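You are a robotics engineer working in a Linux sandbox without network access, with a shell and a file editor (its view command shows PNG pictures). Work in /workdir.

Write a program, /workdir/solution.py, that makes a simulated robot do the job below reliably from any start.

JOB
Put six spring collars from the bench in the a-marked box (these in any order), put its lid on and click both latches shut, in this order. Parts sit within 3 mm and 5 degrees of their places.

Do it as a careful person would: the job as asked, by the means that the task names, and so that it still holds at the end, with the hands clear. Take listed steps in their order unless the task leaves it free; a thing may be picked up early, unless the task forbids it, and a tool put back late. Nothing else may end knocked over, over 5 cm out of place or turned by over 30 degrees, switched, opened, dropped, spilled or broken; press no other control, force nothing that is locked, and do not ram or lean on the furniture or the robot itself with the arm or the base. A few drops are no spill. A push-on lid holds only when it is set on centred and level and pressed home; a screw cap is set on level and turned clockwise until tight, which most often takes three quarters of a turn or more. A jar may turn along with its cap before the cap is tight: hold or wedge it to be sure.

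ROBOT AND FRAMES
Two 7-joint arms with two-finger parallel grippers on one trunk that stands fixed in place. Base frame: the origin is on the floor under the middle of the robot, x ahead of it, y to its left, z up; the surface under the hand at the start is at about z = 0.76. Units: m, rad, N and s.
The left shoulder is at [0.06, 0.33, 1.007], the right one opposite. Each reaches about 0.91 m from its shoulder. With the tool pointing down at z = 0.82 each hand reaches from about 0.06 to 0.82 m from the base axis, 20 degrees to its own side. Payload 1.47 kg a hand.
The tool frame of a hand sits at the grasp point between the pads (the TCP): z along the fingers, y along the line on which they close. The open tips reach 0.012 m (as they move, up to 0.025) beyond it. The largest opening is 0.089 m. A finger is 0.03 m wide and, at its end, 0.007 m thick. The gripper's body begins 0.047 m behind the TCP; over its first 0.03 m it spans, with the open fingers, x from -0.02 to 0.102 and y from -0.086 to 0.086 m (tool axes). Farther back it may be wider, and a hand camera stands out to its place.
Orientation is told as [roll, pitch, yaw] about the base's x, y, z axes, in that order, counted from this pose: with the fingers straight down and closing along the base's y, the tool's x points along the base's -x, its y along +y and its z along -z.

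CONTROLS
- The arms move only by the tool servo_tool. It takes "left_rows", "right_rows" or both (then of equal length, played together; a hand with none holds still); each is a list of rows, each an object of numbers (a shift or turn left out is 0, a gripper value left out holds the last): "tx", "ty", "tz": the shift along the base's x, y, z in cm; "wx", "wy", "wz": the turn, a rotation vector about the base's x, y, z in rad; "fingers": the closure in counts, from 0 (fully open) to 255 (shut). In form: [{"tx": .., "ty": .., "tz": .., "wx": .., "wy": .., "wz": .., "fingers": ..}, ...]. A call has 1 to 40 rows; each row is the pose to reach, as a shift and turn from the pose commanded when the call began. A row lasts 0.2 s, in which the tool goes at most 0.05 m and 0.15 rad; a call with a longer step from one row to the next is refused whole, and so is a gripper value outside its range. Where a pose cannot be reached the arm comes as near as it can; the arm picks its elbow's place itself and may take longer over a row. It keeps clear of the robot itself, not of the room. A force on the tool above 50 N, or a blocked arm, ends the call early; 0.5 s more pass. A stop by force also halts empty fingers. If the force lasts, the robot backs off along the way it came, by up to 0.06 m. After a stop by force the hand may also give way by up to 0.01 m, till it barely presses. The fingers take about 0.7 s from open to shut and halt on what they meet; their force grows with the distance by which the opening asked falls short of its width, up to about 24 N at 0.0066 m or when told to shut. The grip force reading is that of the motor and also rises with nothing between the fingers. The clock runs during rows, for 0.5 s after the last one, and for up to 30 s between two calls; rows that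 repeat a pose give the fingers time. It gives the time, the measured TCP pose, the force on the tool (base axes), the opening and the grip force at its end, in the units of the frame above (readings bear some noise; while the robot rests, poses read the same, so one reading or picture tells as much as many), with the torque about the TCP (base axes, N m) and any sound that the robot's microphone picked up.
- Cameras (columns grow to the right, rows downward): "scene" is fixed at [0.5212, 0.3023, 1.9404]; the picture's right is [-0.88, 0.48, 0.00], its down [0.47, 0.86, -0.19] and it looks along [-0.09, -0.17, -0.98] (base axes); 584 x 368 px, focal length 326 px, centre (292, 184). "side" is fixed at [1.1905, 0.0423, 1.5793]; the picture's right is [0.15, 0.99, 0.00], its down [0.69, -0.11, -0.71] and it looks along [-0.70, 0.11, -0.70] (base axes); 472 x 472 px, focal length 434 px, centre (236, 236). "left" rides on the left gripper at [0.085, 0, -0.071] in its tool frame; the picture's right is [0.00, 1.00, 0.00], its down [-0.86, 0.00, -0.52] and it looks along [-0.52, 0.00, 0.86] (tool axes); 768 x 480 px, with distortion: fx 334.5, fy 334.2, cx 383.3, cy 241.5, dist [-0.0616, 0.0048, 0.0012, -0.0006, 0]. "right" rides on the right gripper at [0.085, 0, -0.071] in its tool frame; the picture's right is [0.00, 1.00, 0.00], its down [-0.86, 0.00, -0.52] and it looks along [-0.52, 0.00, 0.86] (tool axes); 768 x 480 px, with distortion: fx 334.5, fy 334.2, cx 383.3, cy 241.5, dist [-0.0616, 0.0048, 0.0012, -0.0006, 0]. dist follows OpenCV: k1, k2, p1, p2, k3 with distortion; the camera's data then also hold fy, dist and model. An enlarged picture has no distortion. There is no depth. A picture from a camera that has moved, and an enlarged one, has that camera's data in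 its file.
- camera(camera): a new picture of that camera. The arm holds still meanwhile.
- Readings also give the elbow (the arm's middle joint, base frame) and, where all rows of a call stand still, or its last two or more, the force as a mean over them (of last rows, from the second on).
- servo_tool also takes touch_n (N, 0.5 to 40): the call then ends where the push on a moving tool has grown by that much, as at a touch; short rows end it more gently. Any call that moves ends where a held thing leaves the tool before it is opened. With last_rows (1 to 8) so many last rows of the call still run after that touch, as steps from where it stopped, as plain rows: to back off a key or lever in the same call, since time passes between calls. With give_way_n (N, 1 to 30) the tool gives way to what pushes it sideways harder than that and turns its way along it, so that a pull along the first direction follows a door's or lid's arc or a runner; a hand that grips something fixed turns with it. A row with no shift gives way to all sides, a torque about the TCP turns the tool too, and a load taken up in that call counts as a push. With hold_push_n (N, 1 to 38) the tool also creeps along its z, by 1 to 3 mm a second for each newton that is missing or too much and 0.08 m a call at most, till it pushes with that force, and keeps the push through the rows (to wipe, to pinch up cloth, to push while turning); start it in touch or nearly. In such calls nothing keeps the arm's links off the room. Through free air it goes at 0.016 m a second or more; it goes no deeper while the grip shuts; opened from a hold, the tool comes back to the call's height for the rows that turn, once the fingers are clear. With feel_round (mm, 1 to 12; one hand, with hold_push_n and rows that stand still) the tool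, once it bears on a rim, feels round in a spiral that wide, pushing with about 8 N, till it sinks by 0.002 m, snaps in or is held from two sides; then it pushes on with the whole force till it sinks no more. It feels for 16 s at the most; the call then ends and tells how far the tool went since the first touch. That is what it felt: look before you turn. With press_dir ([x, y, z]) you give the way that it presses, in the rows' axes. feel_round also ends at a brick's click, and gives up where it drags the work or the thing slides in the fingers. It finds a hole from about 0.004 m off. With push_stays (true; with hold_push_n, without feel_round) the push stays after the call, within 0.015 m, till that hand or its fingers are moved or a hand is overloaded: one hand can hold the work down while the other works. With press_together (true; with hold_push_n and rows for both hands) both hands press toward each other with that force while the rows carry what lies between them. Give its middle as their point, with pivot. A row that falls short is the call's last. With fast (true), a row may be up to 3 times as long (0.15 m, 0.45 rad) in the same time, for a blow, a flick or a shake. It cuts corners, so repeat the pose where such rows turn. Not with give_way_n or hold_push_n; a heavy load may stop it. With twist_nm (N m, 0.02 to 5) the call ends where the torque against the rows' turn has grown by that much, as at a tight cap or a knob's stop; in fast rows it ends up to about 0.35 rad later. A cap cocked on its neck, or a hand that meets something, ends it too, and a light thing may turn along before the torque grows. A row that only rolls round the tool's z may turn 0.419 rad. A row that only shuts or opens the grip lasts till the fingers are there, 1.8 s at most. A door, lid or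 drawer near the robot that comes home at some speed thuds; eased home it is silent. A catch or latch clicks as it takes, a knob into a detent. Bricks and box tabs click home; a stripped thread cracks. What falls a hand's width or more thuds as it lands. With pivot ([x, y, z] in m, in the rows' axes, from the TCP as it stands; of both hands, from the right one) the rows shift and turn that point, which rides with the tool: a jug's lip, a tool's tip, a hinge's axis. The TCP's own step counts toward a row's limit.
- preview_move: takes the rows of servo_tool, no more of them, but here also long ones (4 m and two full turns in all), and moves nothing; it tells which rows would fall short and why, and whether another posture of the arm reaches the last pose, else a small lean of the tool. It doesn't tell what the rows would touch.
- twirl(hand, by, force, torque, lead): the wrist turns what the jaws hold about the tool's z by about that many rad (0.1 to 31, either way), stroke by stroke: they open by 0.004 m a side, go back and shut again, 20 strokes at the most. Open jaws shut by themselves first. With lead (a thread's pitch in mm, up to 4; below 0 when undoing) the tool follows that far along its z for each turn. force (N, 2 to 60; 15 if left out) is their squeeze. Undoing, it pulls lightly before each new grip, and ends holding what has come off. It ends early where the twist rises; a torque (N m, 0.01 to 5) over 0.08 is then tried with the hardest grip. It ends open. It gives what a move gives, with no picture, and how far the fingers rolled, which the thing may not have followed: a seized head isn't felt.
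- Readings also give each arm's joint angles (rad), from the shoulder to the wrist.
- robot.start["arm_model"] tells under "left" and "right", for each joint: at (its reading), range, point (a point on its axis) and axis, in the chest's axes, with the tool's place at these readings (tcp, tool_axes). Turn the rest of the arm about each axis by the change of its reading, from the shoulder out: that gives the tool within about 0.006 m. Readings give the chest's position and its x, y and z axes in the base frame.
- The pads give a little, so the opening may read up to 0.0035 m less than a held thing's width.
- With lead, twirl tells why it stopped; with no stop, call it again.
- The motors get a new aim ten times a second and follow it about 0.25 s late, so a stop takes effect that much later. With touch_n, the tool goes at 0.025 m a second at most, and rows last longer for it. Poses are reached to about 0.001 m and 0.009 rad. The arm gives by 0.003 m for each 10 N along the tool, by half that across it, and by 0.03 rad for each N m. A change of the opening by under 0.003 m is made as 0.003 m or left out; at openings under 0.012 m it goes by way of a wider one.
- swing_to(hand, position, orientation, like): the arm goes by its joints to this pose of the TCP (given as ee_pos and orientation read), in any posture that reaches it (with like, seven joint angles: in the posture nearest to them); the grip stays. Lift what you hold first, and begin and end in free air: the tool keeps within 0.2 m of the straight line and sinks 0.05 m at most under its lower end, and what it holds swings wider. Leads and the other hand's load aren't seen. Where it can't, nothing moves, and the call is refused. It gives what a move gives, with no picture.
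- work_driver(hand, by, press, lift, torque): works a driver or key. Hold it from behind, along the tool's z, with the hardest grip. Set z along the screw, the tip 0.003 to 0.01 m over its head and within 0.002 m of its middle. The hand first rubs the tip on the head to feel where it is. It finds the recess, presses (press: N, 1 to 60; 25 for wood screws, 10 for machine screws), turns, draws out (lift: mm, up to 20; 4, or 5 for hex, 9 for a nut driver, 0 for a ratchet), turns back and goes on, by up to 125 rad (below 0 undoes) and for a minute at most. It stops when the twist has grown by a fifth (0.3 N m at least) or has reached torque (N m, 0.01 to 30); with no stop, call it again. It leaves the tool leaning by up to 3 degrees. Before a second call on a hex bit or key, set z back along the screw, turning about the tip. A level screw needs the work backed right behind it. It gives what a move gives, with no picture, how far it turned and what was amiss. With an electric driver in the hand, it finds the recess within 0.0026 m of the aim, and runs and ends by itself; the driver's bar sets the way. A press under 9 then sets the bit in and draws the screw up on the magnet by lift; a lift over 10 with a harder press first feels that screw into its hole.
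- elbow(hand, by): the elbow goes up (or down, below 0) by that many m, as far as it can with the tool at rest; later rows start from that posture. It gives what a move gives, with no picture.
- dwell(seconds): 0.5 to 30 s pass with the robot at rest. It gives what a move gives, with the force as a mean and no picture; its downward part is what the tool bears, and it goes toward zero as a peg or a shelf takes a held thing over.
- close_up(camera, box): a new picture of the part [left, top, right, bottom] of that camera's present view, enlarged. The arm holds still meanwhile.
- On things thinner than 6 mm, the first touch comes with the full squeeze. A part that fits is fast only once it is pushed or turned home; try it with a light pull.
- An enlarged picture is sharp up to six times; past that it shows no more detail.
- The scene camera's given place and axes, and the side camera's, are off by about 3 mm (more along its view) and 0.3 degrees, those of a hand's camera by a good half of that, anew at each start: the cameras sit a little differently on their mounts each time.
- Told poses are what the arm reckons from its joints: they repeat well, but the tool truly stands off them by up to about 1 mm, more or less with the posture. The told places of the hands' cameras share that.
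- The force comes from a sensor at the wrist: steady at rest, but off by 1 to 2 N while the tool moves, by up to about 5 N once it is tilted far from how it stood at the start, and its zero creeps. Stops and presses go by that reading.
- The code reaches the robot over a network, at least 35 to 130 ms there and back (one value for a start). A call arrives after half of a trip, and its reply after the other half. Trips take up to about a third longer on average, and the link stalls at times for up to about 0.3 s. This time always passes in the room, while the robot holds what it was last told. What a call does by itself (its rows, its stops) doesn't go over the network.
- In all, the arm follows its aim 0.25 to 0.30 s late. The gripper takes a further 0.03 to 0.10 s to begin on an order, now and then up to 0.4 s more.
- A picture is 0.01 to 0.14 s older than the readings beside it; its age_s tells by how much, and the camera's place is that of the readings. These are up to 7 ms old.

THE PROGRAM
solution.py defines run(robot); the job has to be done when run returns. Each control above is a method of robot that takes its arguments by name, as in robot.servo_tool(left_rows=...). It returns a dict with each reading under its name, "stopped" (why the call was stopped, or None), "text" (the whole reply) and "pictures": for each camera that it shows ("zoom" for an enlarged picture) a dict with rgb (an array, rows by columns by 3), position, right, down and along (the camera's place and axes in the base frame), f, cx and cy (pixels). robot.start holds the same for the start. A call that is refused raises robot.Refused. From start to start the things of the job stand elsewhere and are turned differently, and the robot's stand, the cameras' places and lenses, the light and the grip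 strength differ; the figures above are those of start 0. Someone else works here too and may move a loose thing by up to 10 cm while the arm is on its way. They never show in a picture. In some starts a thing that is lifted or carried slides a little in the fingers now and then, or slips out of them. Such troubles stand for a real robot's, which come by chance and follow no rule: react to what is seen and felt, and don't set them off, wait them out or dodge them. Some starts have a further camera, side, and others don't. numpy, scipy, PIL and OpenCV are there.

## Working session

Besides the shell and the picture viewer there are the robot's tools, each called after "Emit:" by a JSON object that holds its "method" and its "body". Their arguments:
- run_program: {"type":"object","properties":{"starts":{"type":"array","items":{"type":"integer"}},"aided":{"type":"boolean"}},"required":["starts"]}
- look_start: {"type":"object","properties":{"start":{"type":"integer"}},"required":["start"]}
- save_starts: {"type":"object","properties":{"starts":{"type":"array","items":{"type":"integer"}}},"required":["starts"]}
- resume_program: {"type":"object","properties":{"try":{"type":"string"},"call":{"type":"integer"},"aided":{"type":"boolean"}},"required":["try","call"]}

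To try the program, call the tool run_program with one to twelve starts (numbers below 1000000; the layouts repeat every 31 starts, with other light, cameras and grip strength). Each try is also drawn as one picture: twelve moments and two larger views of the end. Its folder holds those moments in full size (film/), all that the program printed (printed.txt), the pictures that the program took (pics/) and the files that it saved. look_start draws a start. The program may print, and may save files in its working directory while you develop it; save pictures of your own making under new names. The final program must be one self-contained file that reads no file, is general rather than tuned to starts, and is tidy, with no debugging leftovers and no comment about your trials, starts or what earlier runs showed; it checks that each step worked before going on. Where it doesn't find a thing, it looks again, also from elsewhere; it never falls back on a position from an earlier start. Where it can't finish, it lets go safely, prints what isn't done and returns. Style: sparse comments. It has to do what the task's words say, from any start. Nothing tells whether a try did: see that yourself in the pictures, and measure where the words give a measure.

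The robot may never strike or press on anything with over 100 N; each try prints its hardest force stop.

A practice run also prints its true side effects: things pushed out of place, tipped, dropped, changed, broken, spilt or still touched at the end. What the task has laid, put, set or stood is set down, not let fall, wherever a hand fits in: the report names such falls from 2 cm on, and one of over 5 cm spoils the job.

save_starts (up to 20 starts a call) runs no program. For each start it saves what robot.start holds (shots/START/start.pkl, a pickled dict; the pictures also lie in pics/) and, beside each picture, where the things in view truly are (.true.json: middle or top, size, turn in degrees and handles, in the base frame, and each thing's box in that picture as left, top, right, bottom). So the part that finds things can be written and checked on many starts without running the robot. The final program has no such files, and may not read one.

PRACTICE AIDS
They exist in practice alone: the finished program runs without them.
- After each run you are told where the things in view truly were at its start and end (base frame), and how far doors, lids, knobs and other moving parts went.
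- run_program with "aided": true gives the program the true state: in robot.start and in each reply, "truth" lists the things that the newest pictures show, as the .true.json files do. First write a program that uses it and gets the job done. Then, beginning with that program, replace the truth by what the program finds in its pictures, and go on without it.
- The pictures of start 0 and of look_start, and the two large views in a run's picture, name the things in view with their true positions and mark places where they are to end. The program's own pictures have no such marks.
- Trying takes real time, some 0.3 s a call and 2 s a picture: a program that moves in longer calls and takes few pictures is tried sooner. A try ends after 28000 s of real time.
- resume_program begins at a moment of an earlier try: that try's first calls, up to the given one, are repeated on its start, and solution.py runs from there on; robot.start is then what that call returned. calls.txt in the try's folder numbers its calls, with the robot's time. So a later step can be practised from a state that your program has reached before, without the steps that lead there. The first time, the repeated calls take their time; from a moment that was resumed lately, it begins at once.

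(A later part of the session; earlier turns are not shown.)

```bash
cd /workdir && cp solution.py /tmp/solution_068.py && rm -rf /tmp/src_068 && cp -r src /tmp/src_068 && cat src/a_head.py src/f_job.py
```

```text
"""Packs six spring collars into the box, puts its lid on and clicks both latches shut."""
import itertools
from collections import namedtuple
from contextlib import suppress

import cv2
import numpy as np
from scipy import ndimage
from scipy.spatial import cKDTree
from scipy.spatial.transform import Rotation

BENCH = 0.76
RIM = 0.937
LID_HEIGHT = 0.016
LID_SEAT = 0.925
HINGE_OUT, HINGE_Z = 0.138, 0.922
RING, RING_TOP = 0.027, 0.782
COUNT = 6

UP = np.array([0.0, 0.0, 1.0])
deg = np.radians

Thing = namedtuple('Thing', 'at yaw score tilt', defaults=[np.zeros(3)])
Pose = namedtuple('Pose', 'p R')


def wrap(angle, period=2 * np.pi):
    return (angle + period / 2) % period - period / 2


def unit(angle):
    return np.array([np.cos(angle), np.sin(angle), 0.0])


def bearing(v):
    return np.arctan2(v[1], v[0])


def flat(v):
    return np.array([v[0], v[1], 0.0])


def turn(rotvec):
    return Rotation.from_rotvec(rotvec).as_matrix()


def axes(thing):
    return turn(thing.tilt) @ turn(UP * thing.yaw)


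def to_world(thing, local):
    return thing.at + np.asarray(local, float) @ axes(thing).T


def to_local(thing, points):
    return (np.asarray(points, float) - thing.at) @ axes(thing)


def yaw_and_tilt(R):
    axis = np.cross(UP, R[:, 2])
    tilt = axis / max(np.linalg.norm(axis), 1e-9) * np.arctan2(np.linalg.norm(axis), R[2, 2])
    return bearing(turn(-tilt) @ R[:, 0]), tilt


def apart(a, b):
    return np.linalg.norm(a.at - b.at)


def coincide(a, b, within):
    return apart(a, b) < within and abs(wrap(a.yaw - b.yaw, np.pi)) < within / 0.2


def alike(thing, old):
    """The same oblong, told with the yaw nearest to the one it had."""
    return thing if old is None else thing._replace(yaw=old.yaw + wrap(thing.yaw - old.yaw, np.pi))


def best(things):
    return max(things, key=lambda thing: thing.score)




# ---------------------------------------------------------------- the job

WORK_AREA = (np.array([0.6, 0.15, 0.0]), np.array([0.38, 0.62]))
COIL_GAP, COIL_WALL, PACK_LEAN = 0.03, 0.0245, deg(-12)
HOVER, OVER_BOX = 0.048, 0.997
STRAP_GAP, OVER_STRAP, PRESSED_IN = 0.031, 0.0205, 0.003
FLAP_HALF, FLAP_END, FLAP_BACK = 0.043, 0.0197, 0.0145
GROOVE, PINCH_GAP, SHUT_LATCH = 0.9348, 0.044, 0.0283
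SHUT_HAND = np.vstack(hand_pieces(0, step=0.005)[:8] + hand_pieces(0)[8:])

SWING, LAY_OVER = 0, 1
VIEW_REACH = 0.68

Grasp = namedtuple('Grasp', 'twist lean side')
Flick = namedtuple('Flick', 'above way_in strokes way_out')


class Unfinished(Exception):
    pass


def lies_seated(lid):
    return abs(BENCH + lid.at[2] - LID_SEAT) < 0.01 and np.linalg.norm(lid.tilt) < deg(1.1)


def lid_underside(lid, sag=0.0):
    rings = np.vstack([scale * LID.outline[::3] for scale in (1, 0.8, 0.6)])
    return to_world(lid, rings - (LID_HEIGHT + sag) * UP) + LID.top * UP


def strap_pose(lid, grasp):
    """The hand on the lid's strap; leaning along it reaches farther, but holds by the pads' corners only."""
    R = axes(lid) @ attitude(grasp.twist, grasp.lean)
    well = lid.at + LID.top * UP + (OVER_STRAP - 0.0245) * axes(lid)[:, 2]
    return Pose(well - R @ [-0.015 * np.sign(grasp.lean), 0, 0.0245], R)


def coil_pose(collar, grasp):
    """The hand on a coil's wall, one finger inside; `twist` is its heading from the collar's handles."""
    R = attitude(collar.yaw + grasp.twist, grasp.lean)
    tip_z = BENCH + 0.004 + 0.015 * abs(np.sin(grasp.lean))
    aim = collar.at + grasp.side * COIL_WALL * R[:, 1] + 0.78 * UP
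    return Pose(aim + R[:, 2] * ((tip_z - aim[2]) / R[2, 2] - 0.0245), R)


class Job:
    def __init__(self, robot):
        self.robot, readings = robot, dict(robot.start)
        self.left, self.right = (Arm(robot, readings, side) for side in ('left', 'right'))
        self.fixed_cameras = [name for name in ('scene', 'side') if name in robot.start['pictures']]
        pics = {name: dict(pic) for name, pic in robot.start['pictures'].items()}
        for arm in (self.left, self.right):
            pics[arm.side] = arm.with_fingers(pics[arm.side])
        self.first_pics = list(pics.values())
        self.room = Room(blocked_ground(self.first_pics))
        self.lid = self.lid_home = self.box_home = None
        self.box_tints = {}
        self.working = None
        self.stacks, self.stack_tops = [0, 0], [0.003, 0.003]
        self.lost_over_box = self.fallen_in = 0
        self.lid_on, self.latched, self.flap_over = False, [False, False], [False, False]
        self.must_search = False
        self.places, self.failed = [], []

    # -------- getting about

    def way(self, arm, goal, gap=None, then=(), margin=0.025):
        """Poses that lead to the goal, and from which the arm can go on through `then`; None if there are none."""
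        body = hand_body(arm.gap if gap is None else gap, None if arm.load is None else arm.load.points)
        arm.raise_elbow()
        routes = itertools.islice(self.room.routes(arm, arm.pose, goal, body, True, margin), 3 if then else None)
        return next((poses + [goal] for poses in routes if arm.previews([*poses, *then])), None)

    def go(self, arm, goal, gap=None):
        poses = self.way(arm, goal, gap) or self.way(arm, goal, gap, margin=0.008)
        if poses is None:
            raise Hitch(f'no clear way for the {arm.side} hand')
        if gap is not None and arm.gap > gap + 0.02:
            arm.grip(gap)
        arm.follow(poses, gap)

    def park(self, arm):
        place = np.array([0.3, 0.56 * arm.sign, 1.15])
        if np.linalg.norm(arm.pose.p - place) > 0.02:
            outward = bearing(place - arm.shoulder)
            roll = np.clip(arm.posture(arm.pose)[1], -2.0, 2.0)
            self.go(arm, Pose(place, attitude(outward + roll)))

    def use(self, arm):
        if self.working is not arm:
            self.park(self.right if arm is self.left else self.left)
            self.working = arm

    def rise(self, arm):
        """Draws the hand straight up, clear of whatever it is near."""
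        here = arm.pose
        over_box = self.room.box is not None and BOX.outside(to_local(self.room.box, here.p)) < 0.0
        z = OVER_BOX if over_box else 0.845
        if here.p[2] < z - 0.005:
            arm.follow([arm.pulled_in(pose, 0.002) for pose in between(here, at_height(here, z), 0.015)])

    def let_go(self, arm):
        """Sets down whatever the hand holds, where it came from if there is a way."""
        if arm.load is not None:
            spot = arm.load.home
            try:
                self.rise(arm)
                self.go(arm, arm.pulled_in(at_height(spot, max(arm.pose.p[2], spot.p[2] + HOVER))))
                seen = self.best_outline(self.fixed_pictures(), BOX)
                self.room.box = alike(seen or self.room.box, self.room.box)
                spot = self.room.beside_box(spot, arm.load.points, 0.015)
                self.go(arm, shifted(spot, HOVER * UP))
            except Slipped:
                raise
            except Hitch:
                pass
            arm.set_down(between(arm.pose, at_height(arm.pose, spot.p[2] - 0.006), 0.004), spot.p[2])
            arm.load = None
            arm.grip(arm.gap + 0.01)
        self.rise(arm)

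    def attempt(self, step, tries):
        """Runs a step; after a hitch frees the hand and runs it anew."""
        for _ in range(tries):
            try:
                if self.working is not None:
                    self.let_go(self.working)
                return step()
            except (Hitch, ValueError, self.robot.Refused) as hitch:
                print(f'{hitch}; trying again')
        raise Unfinished

    # -------- looking

    def fixed_pictures(self):
        return [dict(self.robot.camera(camera=name)['pictures'][name]) for name in self.fixed_cameras]

    def look_down(self, arm, at, z, headings=None, slant=np.zeros(3)):
        """A picture from above a place, or from as near as the arm gets; `slant` tips the view."""
        def view_pose(z, heading):
            R = turn(slant) @ attitude(heading, CAMERA_TILT)
            return Pose(at + z * UP - R @ CAMERA, R)
        outward = bearing(at - arm.shoulder)
        if headings is None:
            roll = arm.posture(arm.pose)[1]
            headings = outward + np.array(sorted(deg(np.arange(-135, 136, 15)), key=lambda a: abs(a - roll)))
        body = hand_body(arm.gap, None if arm.load is None else arm.load.points)
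        poses = [view_pose(z + rise, heading) for rise in (0, 0.04, 0.08) for heading in headings]
        poses += [arm.pulled_in(view_pose(max(z, low), heading), 0.02)
                  for low in (1.1, 1.2) for heading in (headings[0], outward)]
        clear = (pose for pose in poses if arm.reaches(pose) and self.room.clearance(arm, [pose], body) > 0.02)
        for pose in itertools.islice(clear, 4):
            way = self.way(arm, pose)
            if way is not None:
                arm.follow(way)
                return arm.picture()
        raise NoView('no place to look from')

    def look_at(self, arm, shape, thing, headings=None):
        """A picture of the box or lid from within 25 degrees of face-on."""
        tilt = np.linalg.norm(thing.tilt)
        slant = thing.tilt * (1 - deg(25) / max(tilt, deg(25)))
        eye = thing.at + shape.top * UP + turn(slant) @ UP * (0.21 + 0.1 * tilt)
        return self.look_down(arm, flat(eye), eye[2], headings, slant)

    def best_outline(self, pics, shape):
        near = Thing(WORK_AREA[0] + (LID_SEAT - BENCH) * UP * self.lid_on, 0, 0)
        found = best([find_outline(pic, shape, near, WORK_AREA[1]) for pic in pics])
        return found if found.score > 0.6 else None

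    def guesses(self, arm, shape, known):
        """Where the box or lid may be, from ever more thorough looks."""
        yield known
        if shape is LID and self.lid_home is not None:
            yield from self.fallen_lid_guesses(arm)
        yield self.best_outline(self.fixed_pictures(), shape)
        for y in (0.25, 0.55, -0.05):
            yield self.best_outline([self.look_down(arm, np.array([0.55, y, 0]), 1.28)], shape)

    def box_tint(self, arm):
        return self.box_tints.get(arm, -1)

    def vetted_lid(self, arm, pic, fit):
        return fit if blueness(pic, LID, fit) > self.box_tint(arm) + 0.08 else fit._replace(score=0.0)

    def calibrate(self, arm, pic, box):
        """The open box shows its tint in this camera and, by its known height, where the camera truly sits."""
        self.box_tints[arm] = blueness(pic, BOX, box)
        free = fit_outline(pic, BOX, box, free=True)
        if free.score > 0.8 and abs(free.at[2]) < 0.012:
            arm.camera_ahead = free.at[2]

    def close_fit(self, arm, shape, guess, headings):
        pic, free = self.look_at(arm, shape, guess, headings), shape is LID
        if free:
            pic = without_box(pic, self.box_tint(arm))
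        fit = fit_outline(pic, shape, guess, free=free)
        if fit.score < 0.8:
            fit = best([fit, find_outline(pic, shape, guess, (0.12, 0.12), free)])
        if shape is LID:
            fit = self.vetted_lid(arm, pic, fit)
        elif fit.score >= 0.65 and arm not in self.box_tints:
            self.calibrate(arm, pic, fit)
        return alike(fit, guess)

    def confirm(self, arm, shape, guess, both_ways):
        """The pose from close by, or None; opposite headings cancel the camera's own error."""
        for _ in range(3):
            outward, first = bearing(guess.at - arm.shoulder), np.copysign(np.pi / 2, arm.posture(arm.pose)[1])
            fits = []
            for headings in ([outward + first], [outward - first]) if both_ways else (None,):
                fits.append(fit := self.close_fit(arm, shape, guess, headings))
                if fit.score < 0.65 or apart(fit, guess) > 0.025 or apart(fit, fits[0]) > 0.012:
                    break
            else:
                return Thing(*(np.mean(values, axis=0) for values in zip(*fits)))
            if fit.score < 0.55:
                break
            guess = fit
        return None

    def measure(self, arm, shape, known, both_ways=False):
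        for guess in filter(None, self.guesses(arm, shape, known)):
            with suppress(NoView):
                if found := self.confirm(arm, shape, guess, both_ways):
                    return found
        raise Hitch(f'the {shape.name} was not found')

    def measure_box(self, arm, both_ways=False):
        self.room.box = alike(self.measure(arm, BOX, self.room.box, both_ways), self.room.box)

    def notice_collars(self, pic, centre, half, res=0.001):
        seen = [collar for collar in find_collars(pic, centre, half, res)
                if self.room.distance(collar.at[None] + RING_TOP * UP)[0] > 0.015]
        self.room.collars = seen + [old for old in self.room.collars if all(apart(old, new) > 0.045 for new in seen)]
        return seen

    def wanted(self):
        return COUNT - sum(self.stacks) - self.fallen_in

    def search_collars(self):
        """Looks over the bench until all the missing collars are known, or there is nowhere else to look."""
        self.room.collars, self.must_search = [], False
        for pic in self.fixed_pictures():
            self.notice_collars(pic, *WORK_AREA)
        first = self.working or self.left
        spots = [(self.left, 0.48, -0.02), (self.right, 0.55, -0.18), (self.right, 0.72, -0.05),
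                 (self.left, 0.72, 0.2), (self.left, 0.4, 0.25), (self.left, 0.6, 0.5)]
        for arm, x, y in sorted(spots[:2], key=lambda spot: spot[0] is not first) + spots[2:]:
            if len(self.room.collars) >= self.wanted():
                break
            self.use(arm)
            self.notice_collars(self.look_down(arm, np.array([x, y, 0]), 1.17), (x, y), (0.3, 0.3))
        self.fallen_in = int(np.clip(COUNT - sum(self.stacks) - len(self.room.collars), 0, self.lost_over_box))

    def survey(self):
        self.room.box = self.best_outline(self.first_pics, BOX)
        self.lid = self.best_outline(self.first_pics, LID)
        for pic in sorted(self.first_pics, key=lambda pic: 'fingers' in pic):
            self.notice_collars(pic, *WORK_AREA)
        self.use(self.left)
        self.measure_box(self.left)
        self.must_search = len(self.room.collars) < COUNT
```

Emit:
{"method": "run_program", "body": {"starts": [204,215]}}

```text
start 204: the program ran to its end; ended at 539 s after 319 calls; force stops 0; side effects: none; picture: runs/068_start204/film.png
truly, at the start (base frame, m): spring collar middle [0.755, -0.065, 0.771], turned -80.0 degrees; A-marked box top [0.656, 0.26, 0.763], turned -58.0 degrees; spring collar middle [0.702, -0.228, 0.771], turned -14.0 degrees; spring collar middle [0.434, -0.248, 0.771], turned -5.0 degrees; spring collar middle [0.616, -0.112, 0.771], turned -5.0 degrees; spring collar middle [0.445, -0.008, 0.771], turned 14.0 degrees; spring collar middle [0.438, -0.123, 0.771], turned -5.0 degrees; A-marked box middle [0.656, 0.26, 0.848], turned -58.0 degrees; A-marked box lid middle [0.506, 0.55, 0.768], turned 0.0 degrees; A-marked box front latch middle [0.582, 0.38, 0.911], turned to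 165.0 degrees (shut 0.0, open 165.0); grey latch tongue middle [0.577, 0.388, 0.904], turned to 0.0 degrees (shut 0.0, open 20.0); collar grip middle [0.418, -0.136, 0.775], turned to -0.0 degrees (shut 0.0, open 40.0); collar grip middle [0.43, -0.026, 0.775], turned to -0.0 degrees (shut 0.0, open 40.0); collar grip middle [0.413, -0.26, 0.775], turned to -0.0 degrees (shut 0.0, open 40.0); collar grip middle [0.595, -0.124, 0.775], turned to -0.0 degrees (shut 0.0, open 40.0); A-marked box rear latch middle [0.73, 0.141, 0.911], turned to 165.0 degrees (shut 0.0, open 165.0)
truly, at the end (base frame, m): A-marked box top [0.656, 0.26, 0.763], turned -59.0 degrees; spring collar middle [0.626, 0.292, 0.774], turned -57.0 degrees; spring collar middle [0.691, 0.227, 0.795], turned 124.0 degrees; spring collar middle [0.627, 0.291, 0.795], turned -59.0 degrees; spring collar middle [0.688, 0.228, 0.816], turned 121.0 degrees; spring collar middle [0.627, 0.291, 0.816], turned -60.0 degrees; A-marked box middle [0.656, 0.26, 0.848], turned -59.0 degrees; A-marked box lid middle [0.657, 0.26, 0.933], turned -59.0 degrees; A-marked box front latch middle [0.585, 0.379, 0.933], turned to -0.0 degrees (shut 0.0, open 165.0); grey latch tongue middle [0.589, 0.373, 0.943], turned to -0.0 degrees (shut 0.0, open 20.0)
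truly, parts that move: A-marked box front latch turns from 0 (shut) to 165 (open) degrees: 165 at the start, -0 to 165 on the way, -0 at the end; grey latch tongue turns from 0 (shut) to 20 (open) degrees: 0 at the start, 0 to 2 on the way, -0 at the end; collar grip turns from 0 (shut) to 40 (open) degrees: -0 at the start, -0 to -0 on the way, -0 at the end; collar grip turns from 0 (shut) to 40 (open) degrees: -0 at the start, -0 to -0 on the way, -0 at the end; collar grip turns from 0 (shut) to 40 (open) degrees: -0 at the start, -0 to -0 on the way, -0 at the end; collar grip turns from 0 (shut) to 40 (open) degrees: -0 at the start, -0 to -0 on the way, -0 at the end; A-marked box rear latch turns from 0 (shut) to 165 (open) degrees: 165 at the start, -0 to 165 on the way, -0 at the end; collar grip turns from 0 (shut) to 40 (open) degrees: -0 at the start, -0 to -0 on the way, -0 at the end
the lid slipped from the fingers; trying again
Done.

start 215: the program ran to its end; ended at 434 s after 244 calls; force stops 0; side effects: none; picture: runs/068_start215/film.png
truly, at the start (base frame, m): spring collar middle [0.36, -0.16, 0.771], turned 0.0 degrees; A-marked box top [0.456, 0.114, 0.763], turned 137.0 degrees; spring collar middle [0.667, -0.205, 0.771], turned -83.0 degrees; spring collar middle [0.36, -0.254, 0.771], turned -12.0 degrees; spring collar middle [0.521, -0.233, 0.771], turned -5.0 degrees; spring collar middle [0.373, -0.376, 0.771], turned 15.0 degrees; spring collar middle [0.644, -0.38, 0.771], turned 12.0 degrees; A-marked box middle [0.456, 0.114, 0.848], turned 137.0 degrees; A-marked box lid middle [0.437, 0.416, 0.768], turned 1.0 degrees; A-marked box rear latch middle [0.353, 0.21, 0.911], turned to 165.0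 degrees (shut 0.0, open 165.0); grey latch tongue middle [0.346, 0.216, 0.904], turned to 0.0 degrees (shut 0.0, open 20.0); A-marked box front latch middle [0.559, 0.018, 0.911], turned to 165.0 degrees (shut 0.0, open 165.0); grey latch tongue middle [0.566, 0.012, 0.904], turned to 0.0 degrees (shut 0.0, open 20.0); collar grip middle [0.34, -0.174, 0.775], turned to -0.0 degrees (shut 0.0, open 40.0); collar grip middle [0.338, -0.263, 0.775], turned to -0.0 degrees (shut 0.0, open 40.0); collar grip middle [0.5, -0.246, 0.775], turned to -0.0 degrees (shut 0.0, open 40.0)
truly, at the end (base frame, m): spring collar middle [0.491, 0.093, 0.774], turned 137.0 degrees; A-marked box top [0.458, 0.114, 0.763], turned 137.0 degrees; spring collar middle [0.423, 0.138, 0.774], turned -42.0 degrees; spring collar middle [0.492, 0.097, 0.795], turned 136.0 degrees; spring collar middle [0.424, 0.132, 0.795], turned -43.0 degrees; spring collar middle [0.499, 0.094, 0.815], turned 137.0 degrees; spring collar middle [0.427, 0.131, 0.816], turned -44.0 degrees; A-marked box middle [0.458, 0.114, 0.848], turned 137.0 degrees; A-marked box lid middle [0.458, 0.114, 0.933], turned -43.0 degrees; red gym shorts middle [0.402, 0.666, 0.79], its own corners (two of the hem, then the upper outer ends) [[0.358, 0.554, 0.785], [0.331, 0.668, 0.761], [0.478, 0.702, 0.762], [0.378, 0.532, 0.767]], the middle of its top edge [0.525, 0.632, 0.776], 19% lying open; A-marked box rear latch middle [0.356, 0.209, 0.933], turned to -0.0 degrees (shut 0.0, open 165.0); grey latch tongue middle [0.362, 0.204, 0.943], turned to -0.0 degrees (shut 0.0, open 20.0)
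truly, parts that move: A-marked box rear latch turns from 0 (shut) to 165 (open) degrees: 165 at the start, -0 to 165 on the way, -0 at the end; grey latch tongue turns from 0 (shut) to 20 (open) degrees: 0 at the start, 0 to 0 on the way, 0 at the end; A-marked box front latch turns from 0 (shut) to 165 (open) degrees: 165 at the start, -0 to 165 on the way, -0 at the end; grey latch tongue turns from 0 (shut) to 20 (open) degrees: 0 at the start, 0 to 0 on the way, 0 at the end; collar grip turns from 0 (shut) to 40 (open) degrees: -0 at the start, -0 to -0 on the way, -0 at the end; collar grip turns from 0 (shut) to 40 (open) degrees: -0 at the start, -0 to -0 on the way, -0 at the end; collar grip turns from 0 (shut) to 40 (open) degrees: -0 at the start, -0 to -0 on the way, -0 at the end; collar grip turns from 0 (shut) to 40 (open) degrees: -0 at the start, -0 to -0 on the way, -0 at the end
Done.
```

View /workdir/runs/068_start204/film.png

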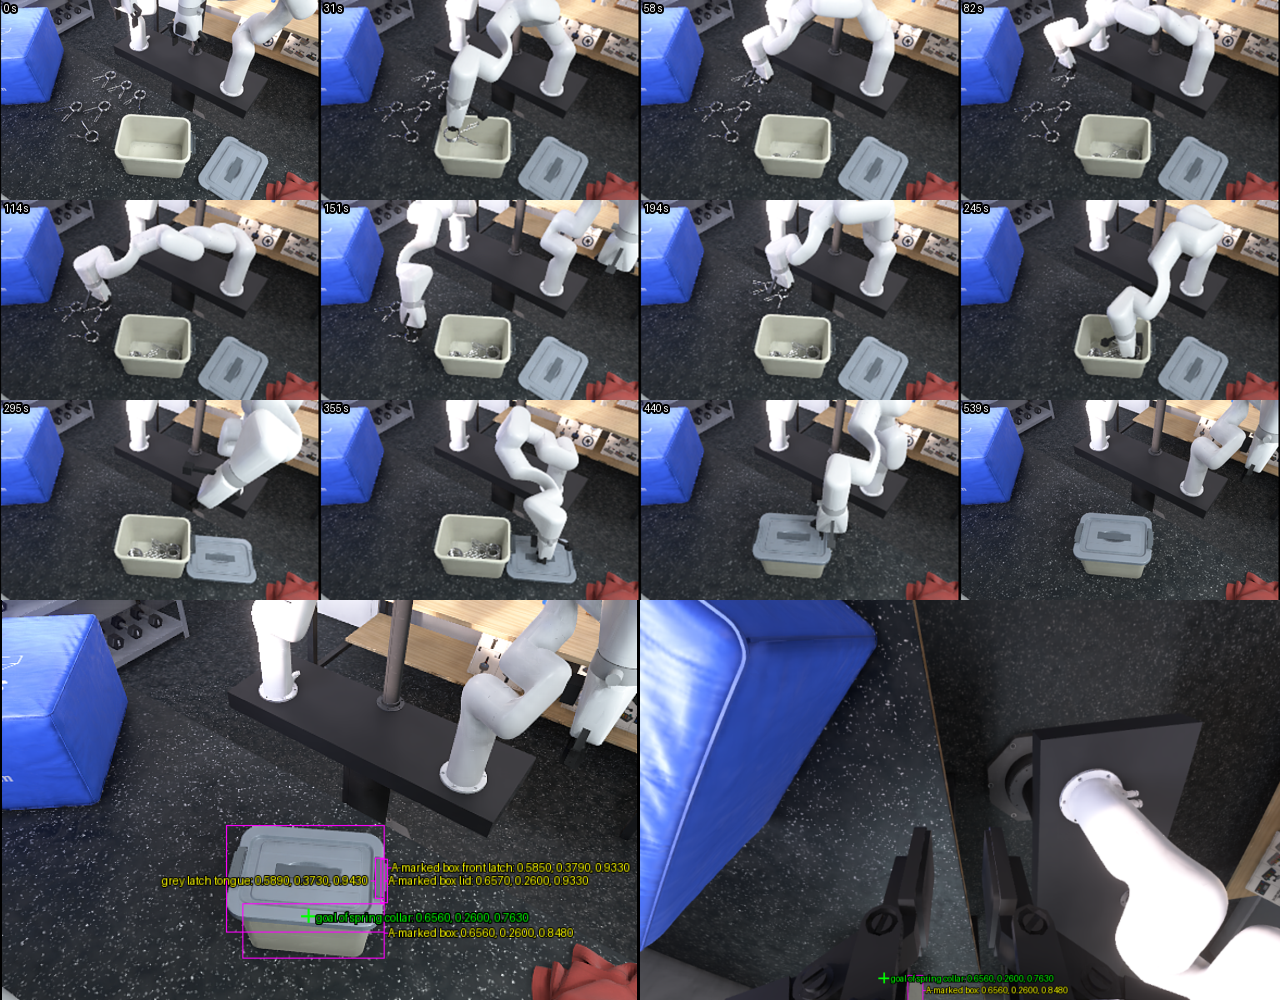

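```bash
cd /workdir && cat src/g_collars.py
```

```text
    # -------- collars

    def others(self, collar):
        return [other for other in self.room.collars if other is not collar]

    def fits_at(self, arm, collar, grasp, others):
        """Whether the hand can come down on the collar, there, with this grasp."""
        if any(hand is arm and apart(old, collar) < 0.01 and np.allclose(way, grasp, atol=0.05)
               for hand, old, way in self.failed):
            return False
        pose = coil_pose(collar, grasp)
        above = shifted(pose, HOVER * UP)
        if not (arm.reaches(pose) and arm.reaches(above, 0.003)):
            return False
        body = hand_body(COIL_GAP)
        points = pose.p + body @ pose.R.T
        return (self.room.clearance(arm, [pose, above], body, BENCH - 0.01) > 0.008
                and self.room.collar_distance(points, others) > 0.005
                and cKDTree(to_world(collar, HANDLES.reshape(-1, 3))).query(points)[0].min() > 0.006)

    def seat(self, end):
        """Where a stack stands: coils at opposite ends and sides, so that the handles nest."""
        box = self.room.box
        frame = Thing(box.at, box.yaw + np.pi * end, 1)
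        return Thing(to_world(frame, [-0.076, -0.02, 0]), frame.yaw + deg(2), 1)

    def has_way(self, arm, collar, grasp, goal):
        pose = coil_pose(collar, grasp)
        body = hand_body(0.01, in_tool(pose, to_world(collar, COLLAR_BODY)))
        return next(self.room.routes(arm, shifted(pose, HOVER * UP), goal, body), None) is not None

    def packing_plan(self, arm, collar, others):
        ends = [end for end in (0, 1) if self.stacks[end] < COUNT / 2 and self.stacks[end] <= self.stacks[1 - end] + 1]
        for end, twist in itertools.product(sorted(ends, key=self.stacks.__getitem__), deg([0, 11, -11])):
            grasp = Grasp(twist, PACK_LEAN, -1)
            inside = coil_pose(self.seat(end), grasp)
            over = at_height(inside, OVER_BOX)
            if (arm.reaches(over, 0.008) and arm.reaches(inside) and self.fits_at(arm, collar, grasp, others)
                    and self.has_way(arm, collar, grasp, over)):
                return grasp, end
        return None

    def staging_spots(self, others):
        """Free places within the patch where the collars lay, from which a hand can pack."""
        low, high = np.min(self.places, axis=0), np.max(self.places, axis=0)
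        grid = [np.array([x, y, 0]) for x in np.arange(low[0], high[0], 0.03)
                for y in np.arange(low[1], high[1] + 0.03, 0.03)]
        for at in sorted(grid, key=lambda at: np.linalg.norm(at - self.left.shoulder)):
            for yaw in deg([0, -45, 45, -90]):
                spot = Thing(at, yaw, 1)
                wires = to_world(spot, COLLAR_BODY)
                if (self.room.collar_distance(wires, others) > 0.028 and self.room.distance(wires).min() > 0.05
                        and any(arm.reaches(coil_pose(spot, Grasp(0, PACK_LEAN, -1)), 0.03)
                                and self.packing_plan(arm, spot, others) for arm in (self.left, self.right))):
                    yield spot

    def relay_plan(self, arm, collar, others, spots):
        outward = bearing(collar.at - arm.shoulder)
        for lean, swing, side in itertools.product(deg([0, 15, 25, 33, 40, 46, 52]),
                                                   deg([0, 15, -15, 30, -30, 60, -60, 90, -90]), (-1, 1)):
            grasp = Grasp(outward + swing - collar.yaw, lean, side)
            if self.fits_at(arm, collar, grasp, others):
                for spot in spots:
                    if (self.fits_at(arm, spot, grasp, others)
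                            and self.has_way(arm, collar, grasp, shifted(coil_pose(spot, grasp), HOVER * UP))):
                        return grasp, spot
        return None

    def choose(self):
        """The next thing to do with a collar: pack it, or bring it to where it can be packed."""
        arms = sorted((self.left, self.right), key=lambda arm: arm is not self.working)
        collars = sorted(self.room.collars, key=lambda collar: np.linalg.norm(collar.at - self.left.shoulder))
        for arm, last_resort in [(arm, False) for arm in arms] + [(arm, True) for arm in arms]:
            for collar in collars:
                plan = self.packing_plan(arm, collar, self.others(collar))
                if plan:
                    return self.pack, arm, collar, *plan
            if arm is self.right or last_resort:
                spots = list(itertools.islice(self.staging_spots(collars), 60 if last_resort else 8))
                for collar in collars:
                    if not self.packing_plan(self.left, collar, self.others(collar)):
                        plan = self.relay_plan(arm, collar, self.others(collar), spots)
                        if plan:
                            return self.relay, arm, collar, *plan
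        self.must_search, self.failed = True, []
        raise Hitch('no collar is within reach')

    def peek_pose(self, arm, collar, grasp):
        """Near the grasp, but with the whole collar in view ahead of the fingers."""
        hover = shifted(coil_pose(collar, grasp), HOVER * UP)
        if grasp.lean == PACK_LEAN:
            return hover
        eye, slant = hover.p + hover.R @ CAMERA + 0.02 * UP, grasp.lean - CAMERA_TILT + deg(12)
        sighted = flat(eye) + unit(collar.yaw + grasp.twist) * np.tan(slant) * (eye[2] - RING_TOP)
        peek = arm.pulled_in(shifted(hover, to_world(collar, [0.03, 0, 0.02]) - sighted))
        return peek if self.room.clearance(arm, [peek], hand_body(COIL_GAP)) > 0.015 else hover

    def pick_collar(self, arm, collar, grasp):
        """Takes the collar up; gives how it hangs in the hand, or None if it has to be planned for anew."""
        self.use(arm)
        self.go(arm, self.peek_pose(arm, collar, grasp), COIL_GAP)
        self.room.collars = self.others(collar)
        seen = self.notice_collars(arm.picture(), collar.at, (0.15, 0.15), 0.0008)
        near = min(seen, key=lambda other: apart(other, collar), default=None)
        if near is None or apart(near, collar) > 0.03:
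            self.must_search = True
            raise Hitch('a collar is no longer where it was')
        if apart(near, collar) > 0.008 or abs(wrap(near.yaw - collar.yaw)) > deg(6):
            return None
        pose = coil_pose(near, grasp)
        arm.follow(between(arm.pose, arm.pulled_in(shifted(pose, 0.04 * UP), 0.002)) + [shifted(pose, 0.028 * UP)] * 2)
        if arm.touch(pose, 4, 0.004) and arm.pose.p[2] > pose.p[2] + 0.004:
            raise Hitch('the fingers came down on something')
        arm.grip(0)
        if not 0.006 < arm.gap < 0.018:
            arm.grip(COIL_GAP)
            raise Hitch('the fingers did not close on the coil')
        self.room.collars = self.others(near)
        pose = arm.pose
        arm.load = Load('collar', in_tool(pose, to_world(near, COLLAR_BODY)), 0.002, pose)
        arm.move(shifted(pose, HOVER * UP), 0.016)
        return self.held_collar(arm, near, pose)

    def held_collar(self, arm, collar, pose):
        """The collar's place and turn relative to the hand's heading."""
        pic, lift = arm.picture(), (arm.pose.p[2] - pose.p[2]) * UP
        pic.update(position=pic['position'] - lift, fingers=[piece - lift for piece in pic['fingers']])
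        for seen in find_collars(pic, collar.at, (0.12, 0.12), 0.0008, least=0.4):
            if apart(seen, collar) < 0.012 and abs(wrap(seen.yaw - collar.yaw)) < deg(20):
                collar = seen
        hand = Thing(flat(arm.pose.p), heading_and_lean(arm.pose.R)[0], 1)
        return Thing(to_local(hand, collar.at), wrap(collar.yaw - hand.yaw), 1)

    def placing_pose(self, arm, held, grasp, spot):
        heading = spot.yaw - held.yaw
        return Pose(spot.at - turn(UP * heading) @ held.at + arm.load.home.p[2] * UP, attitude(heading, grasp.lean))

    def release_collar(self, arm):
        arm.load = None
        arm.grip(arm.gap + 0.012)
        arm.move(shifted(arm.pose, 0.03 * UP), 0.01)
        self.rise(arm)

    def relay(self, arm, collar, grasp, spot):
        held = self.pick_collar(arm, collar, grasp)
        if held is not None:
            pose = self.placing_pose(arm, held, grasp, spot)
            self.go(arm, shifted(pose, HOVER * UP))
            near = shifted(pose, 0.008 * UP)
            arm.set_down(between(arm.pose, near) + between(near, shifted(pose, -0.004 * UP), 0.002), pose.p[2])
            self.release_collar(arm)
            self.room.collars.append(spot)

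    def come_over_box(self, arm, held, grasp, end):
        """Brings the collar over its stack, making sure that the box is still there."""
        before = None
        for _ in range(3):
            box, pose = self.room.box, self.placing_pose(arm, held, grasp, self.seat(end))
            self.go(arm, at_height(pose, OVER_BOX))
            fit = fit_outline(arm.picture(), BOX, box, share=0.3)
            if (fit.score > 0.5 and coincide(fit, box, 0.007)) or (before and coincide(before, box, 0.005)):
                return pose
            before = box
            self.measure_box(arm)
        raise Hitch('the box is not where it should be')

    def pack(self, arm, collar, grasp, end):
        held = self.pick_collar(arm, collar, grasp)
        if held is None:
            return
        pose = self.come_over_box(arm, held, grasp, end)
        top = self.stack_tops[end]
        near, lowest = shifted(pose, (top + 0.012) * UP), shifted(pose, -0.003 * UP)
        arm.move(at_height(pose, OVER_BOX - 0.005))
        arm.set_down(between(arm.pose, near) + between(near, lowest, 0.002), pose.p[2] + top)
        level = arm.pose.p[2] - pose.p[2]
        if level > top + 0.03:
            self.stack_tops[end] = min(level, 0.08)
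            raise Hitch('something is in the way in the box')
        self.release_collar(arm)
        self.stacks[end] += 1
        self.stack_tops[end] = level + 0.023

    def next_collar(self):
        if self.must_search or not self.room.collars:
            self.search_collars()
            if not self.wanted():
                return
            if not self.room.collars:
                raise Hitch('no more collars were found')
        if len(self.places) < len(self.room.collars):
            self.places = [collar.at for collar in self.room.collars]
        action, arm, collar, grasp, goal = self.choose()
        try:
            action(arm, collar, grasp, goal)
        except Hitch as hitch:
            self.lost_over_box += isinstance(hitch, Slipped) and BOX.outside(to_local(self.room.box, arm.pose.p)) < 0.05
            self.failed.append((arm, collar, grasp))
            self.must_search = True
            raise

    def recount(self):
        """Looks whether a collar that counts as packed is on the bench after all."""
        self.room.collars = []
        for pic in self.fixed_pictures():
            self.notice_collars(pic, *WORK_AREA)
        suspects, self.room.collars = self.room.collars, []
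        for suspect in suspects:
            arm = min((self.left, self.right), key=lambda arm: np.linalg.norm(suspect.at - arm.shoulder))
            with suppress(Hitch):
                self.use(arm)
                self.notice_collars(self.look_down(arm, suspect.at, 1.05), suspect.at, (0.12, 0.12))
        for _ in self.room.collars:
            if self.fallen_in:
                self.fallen_in, self.lost_over_box = self.fallen_in - 1, self.lost_over_box - 1
            else:
                self.stacks[np.argmax(self.stacks)] -= 1

    def pack_collars(self):
        for _ in range(10 * COUNT):
            if self.wanted() == 0:
                self.attempt(self.recount, 3)
            if self.wanted() == 0:
                return
            self.attempt(self.next_collar, 8)
        raise Unfinished
```

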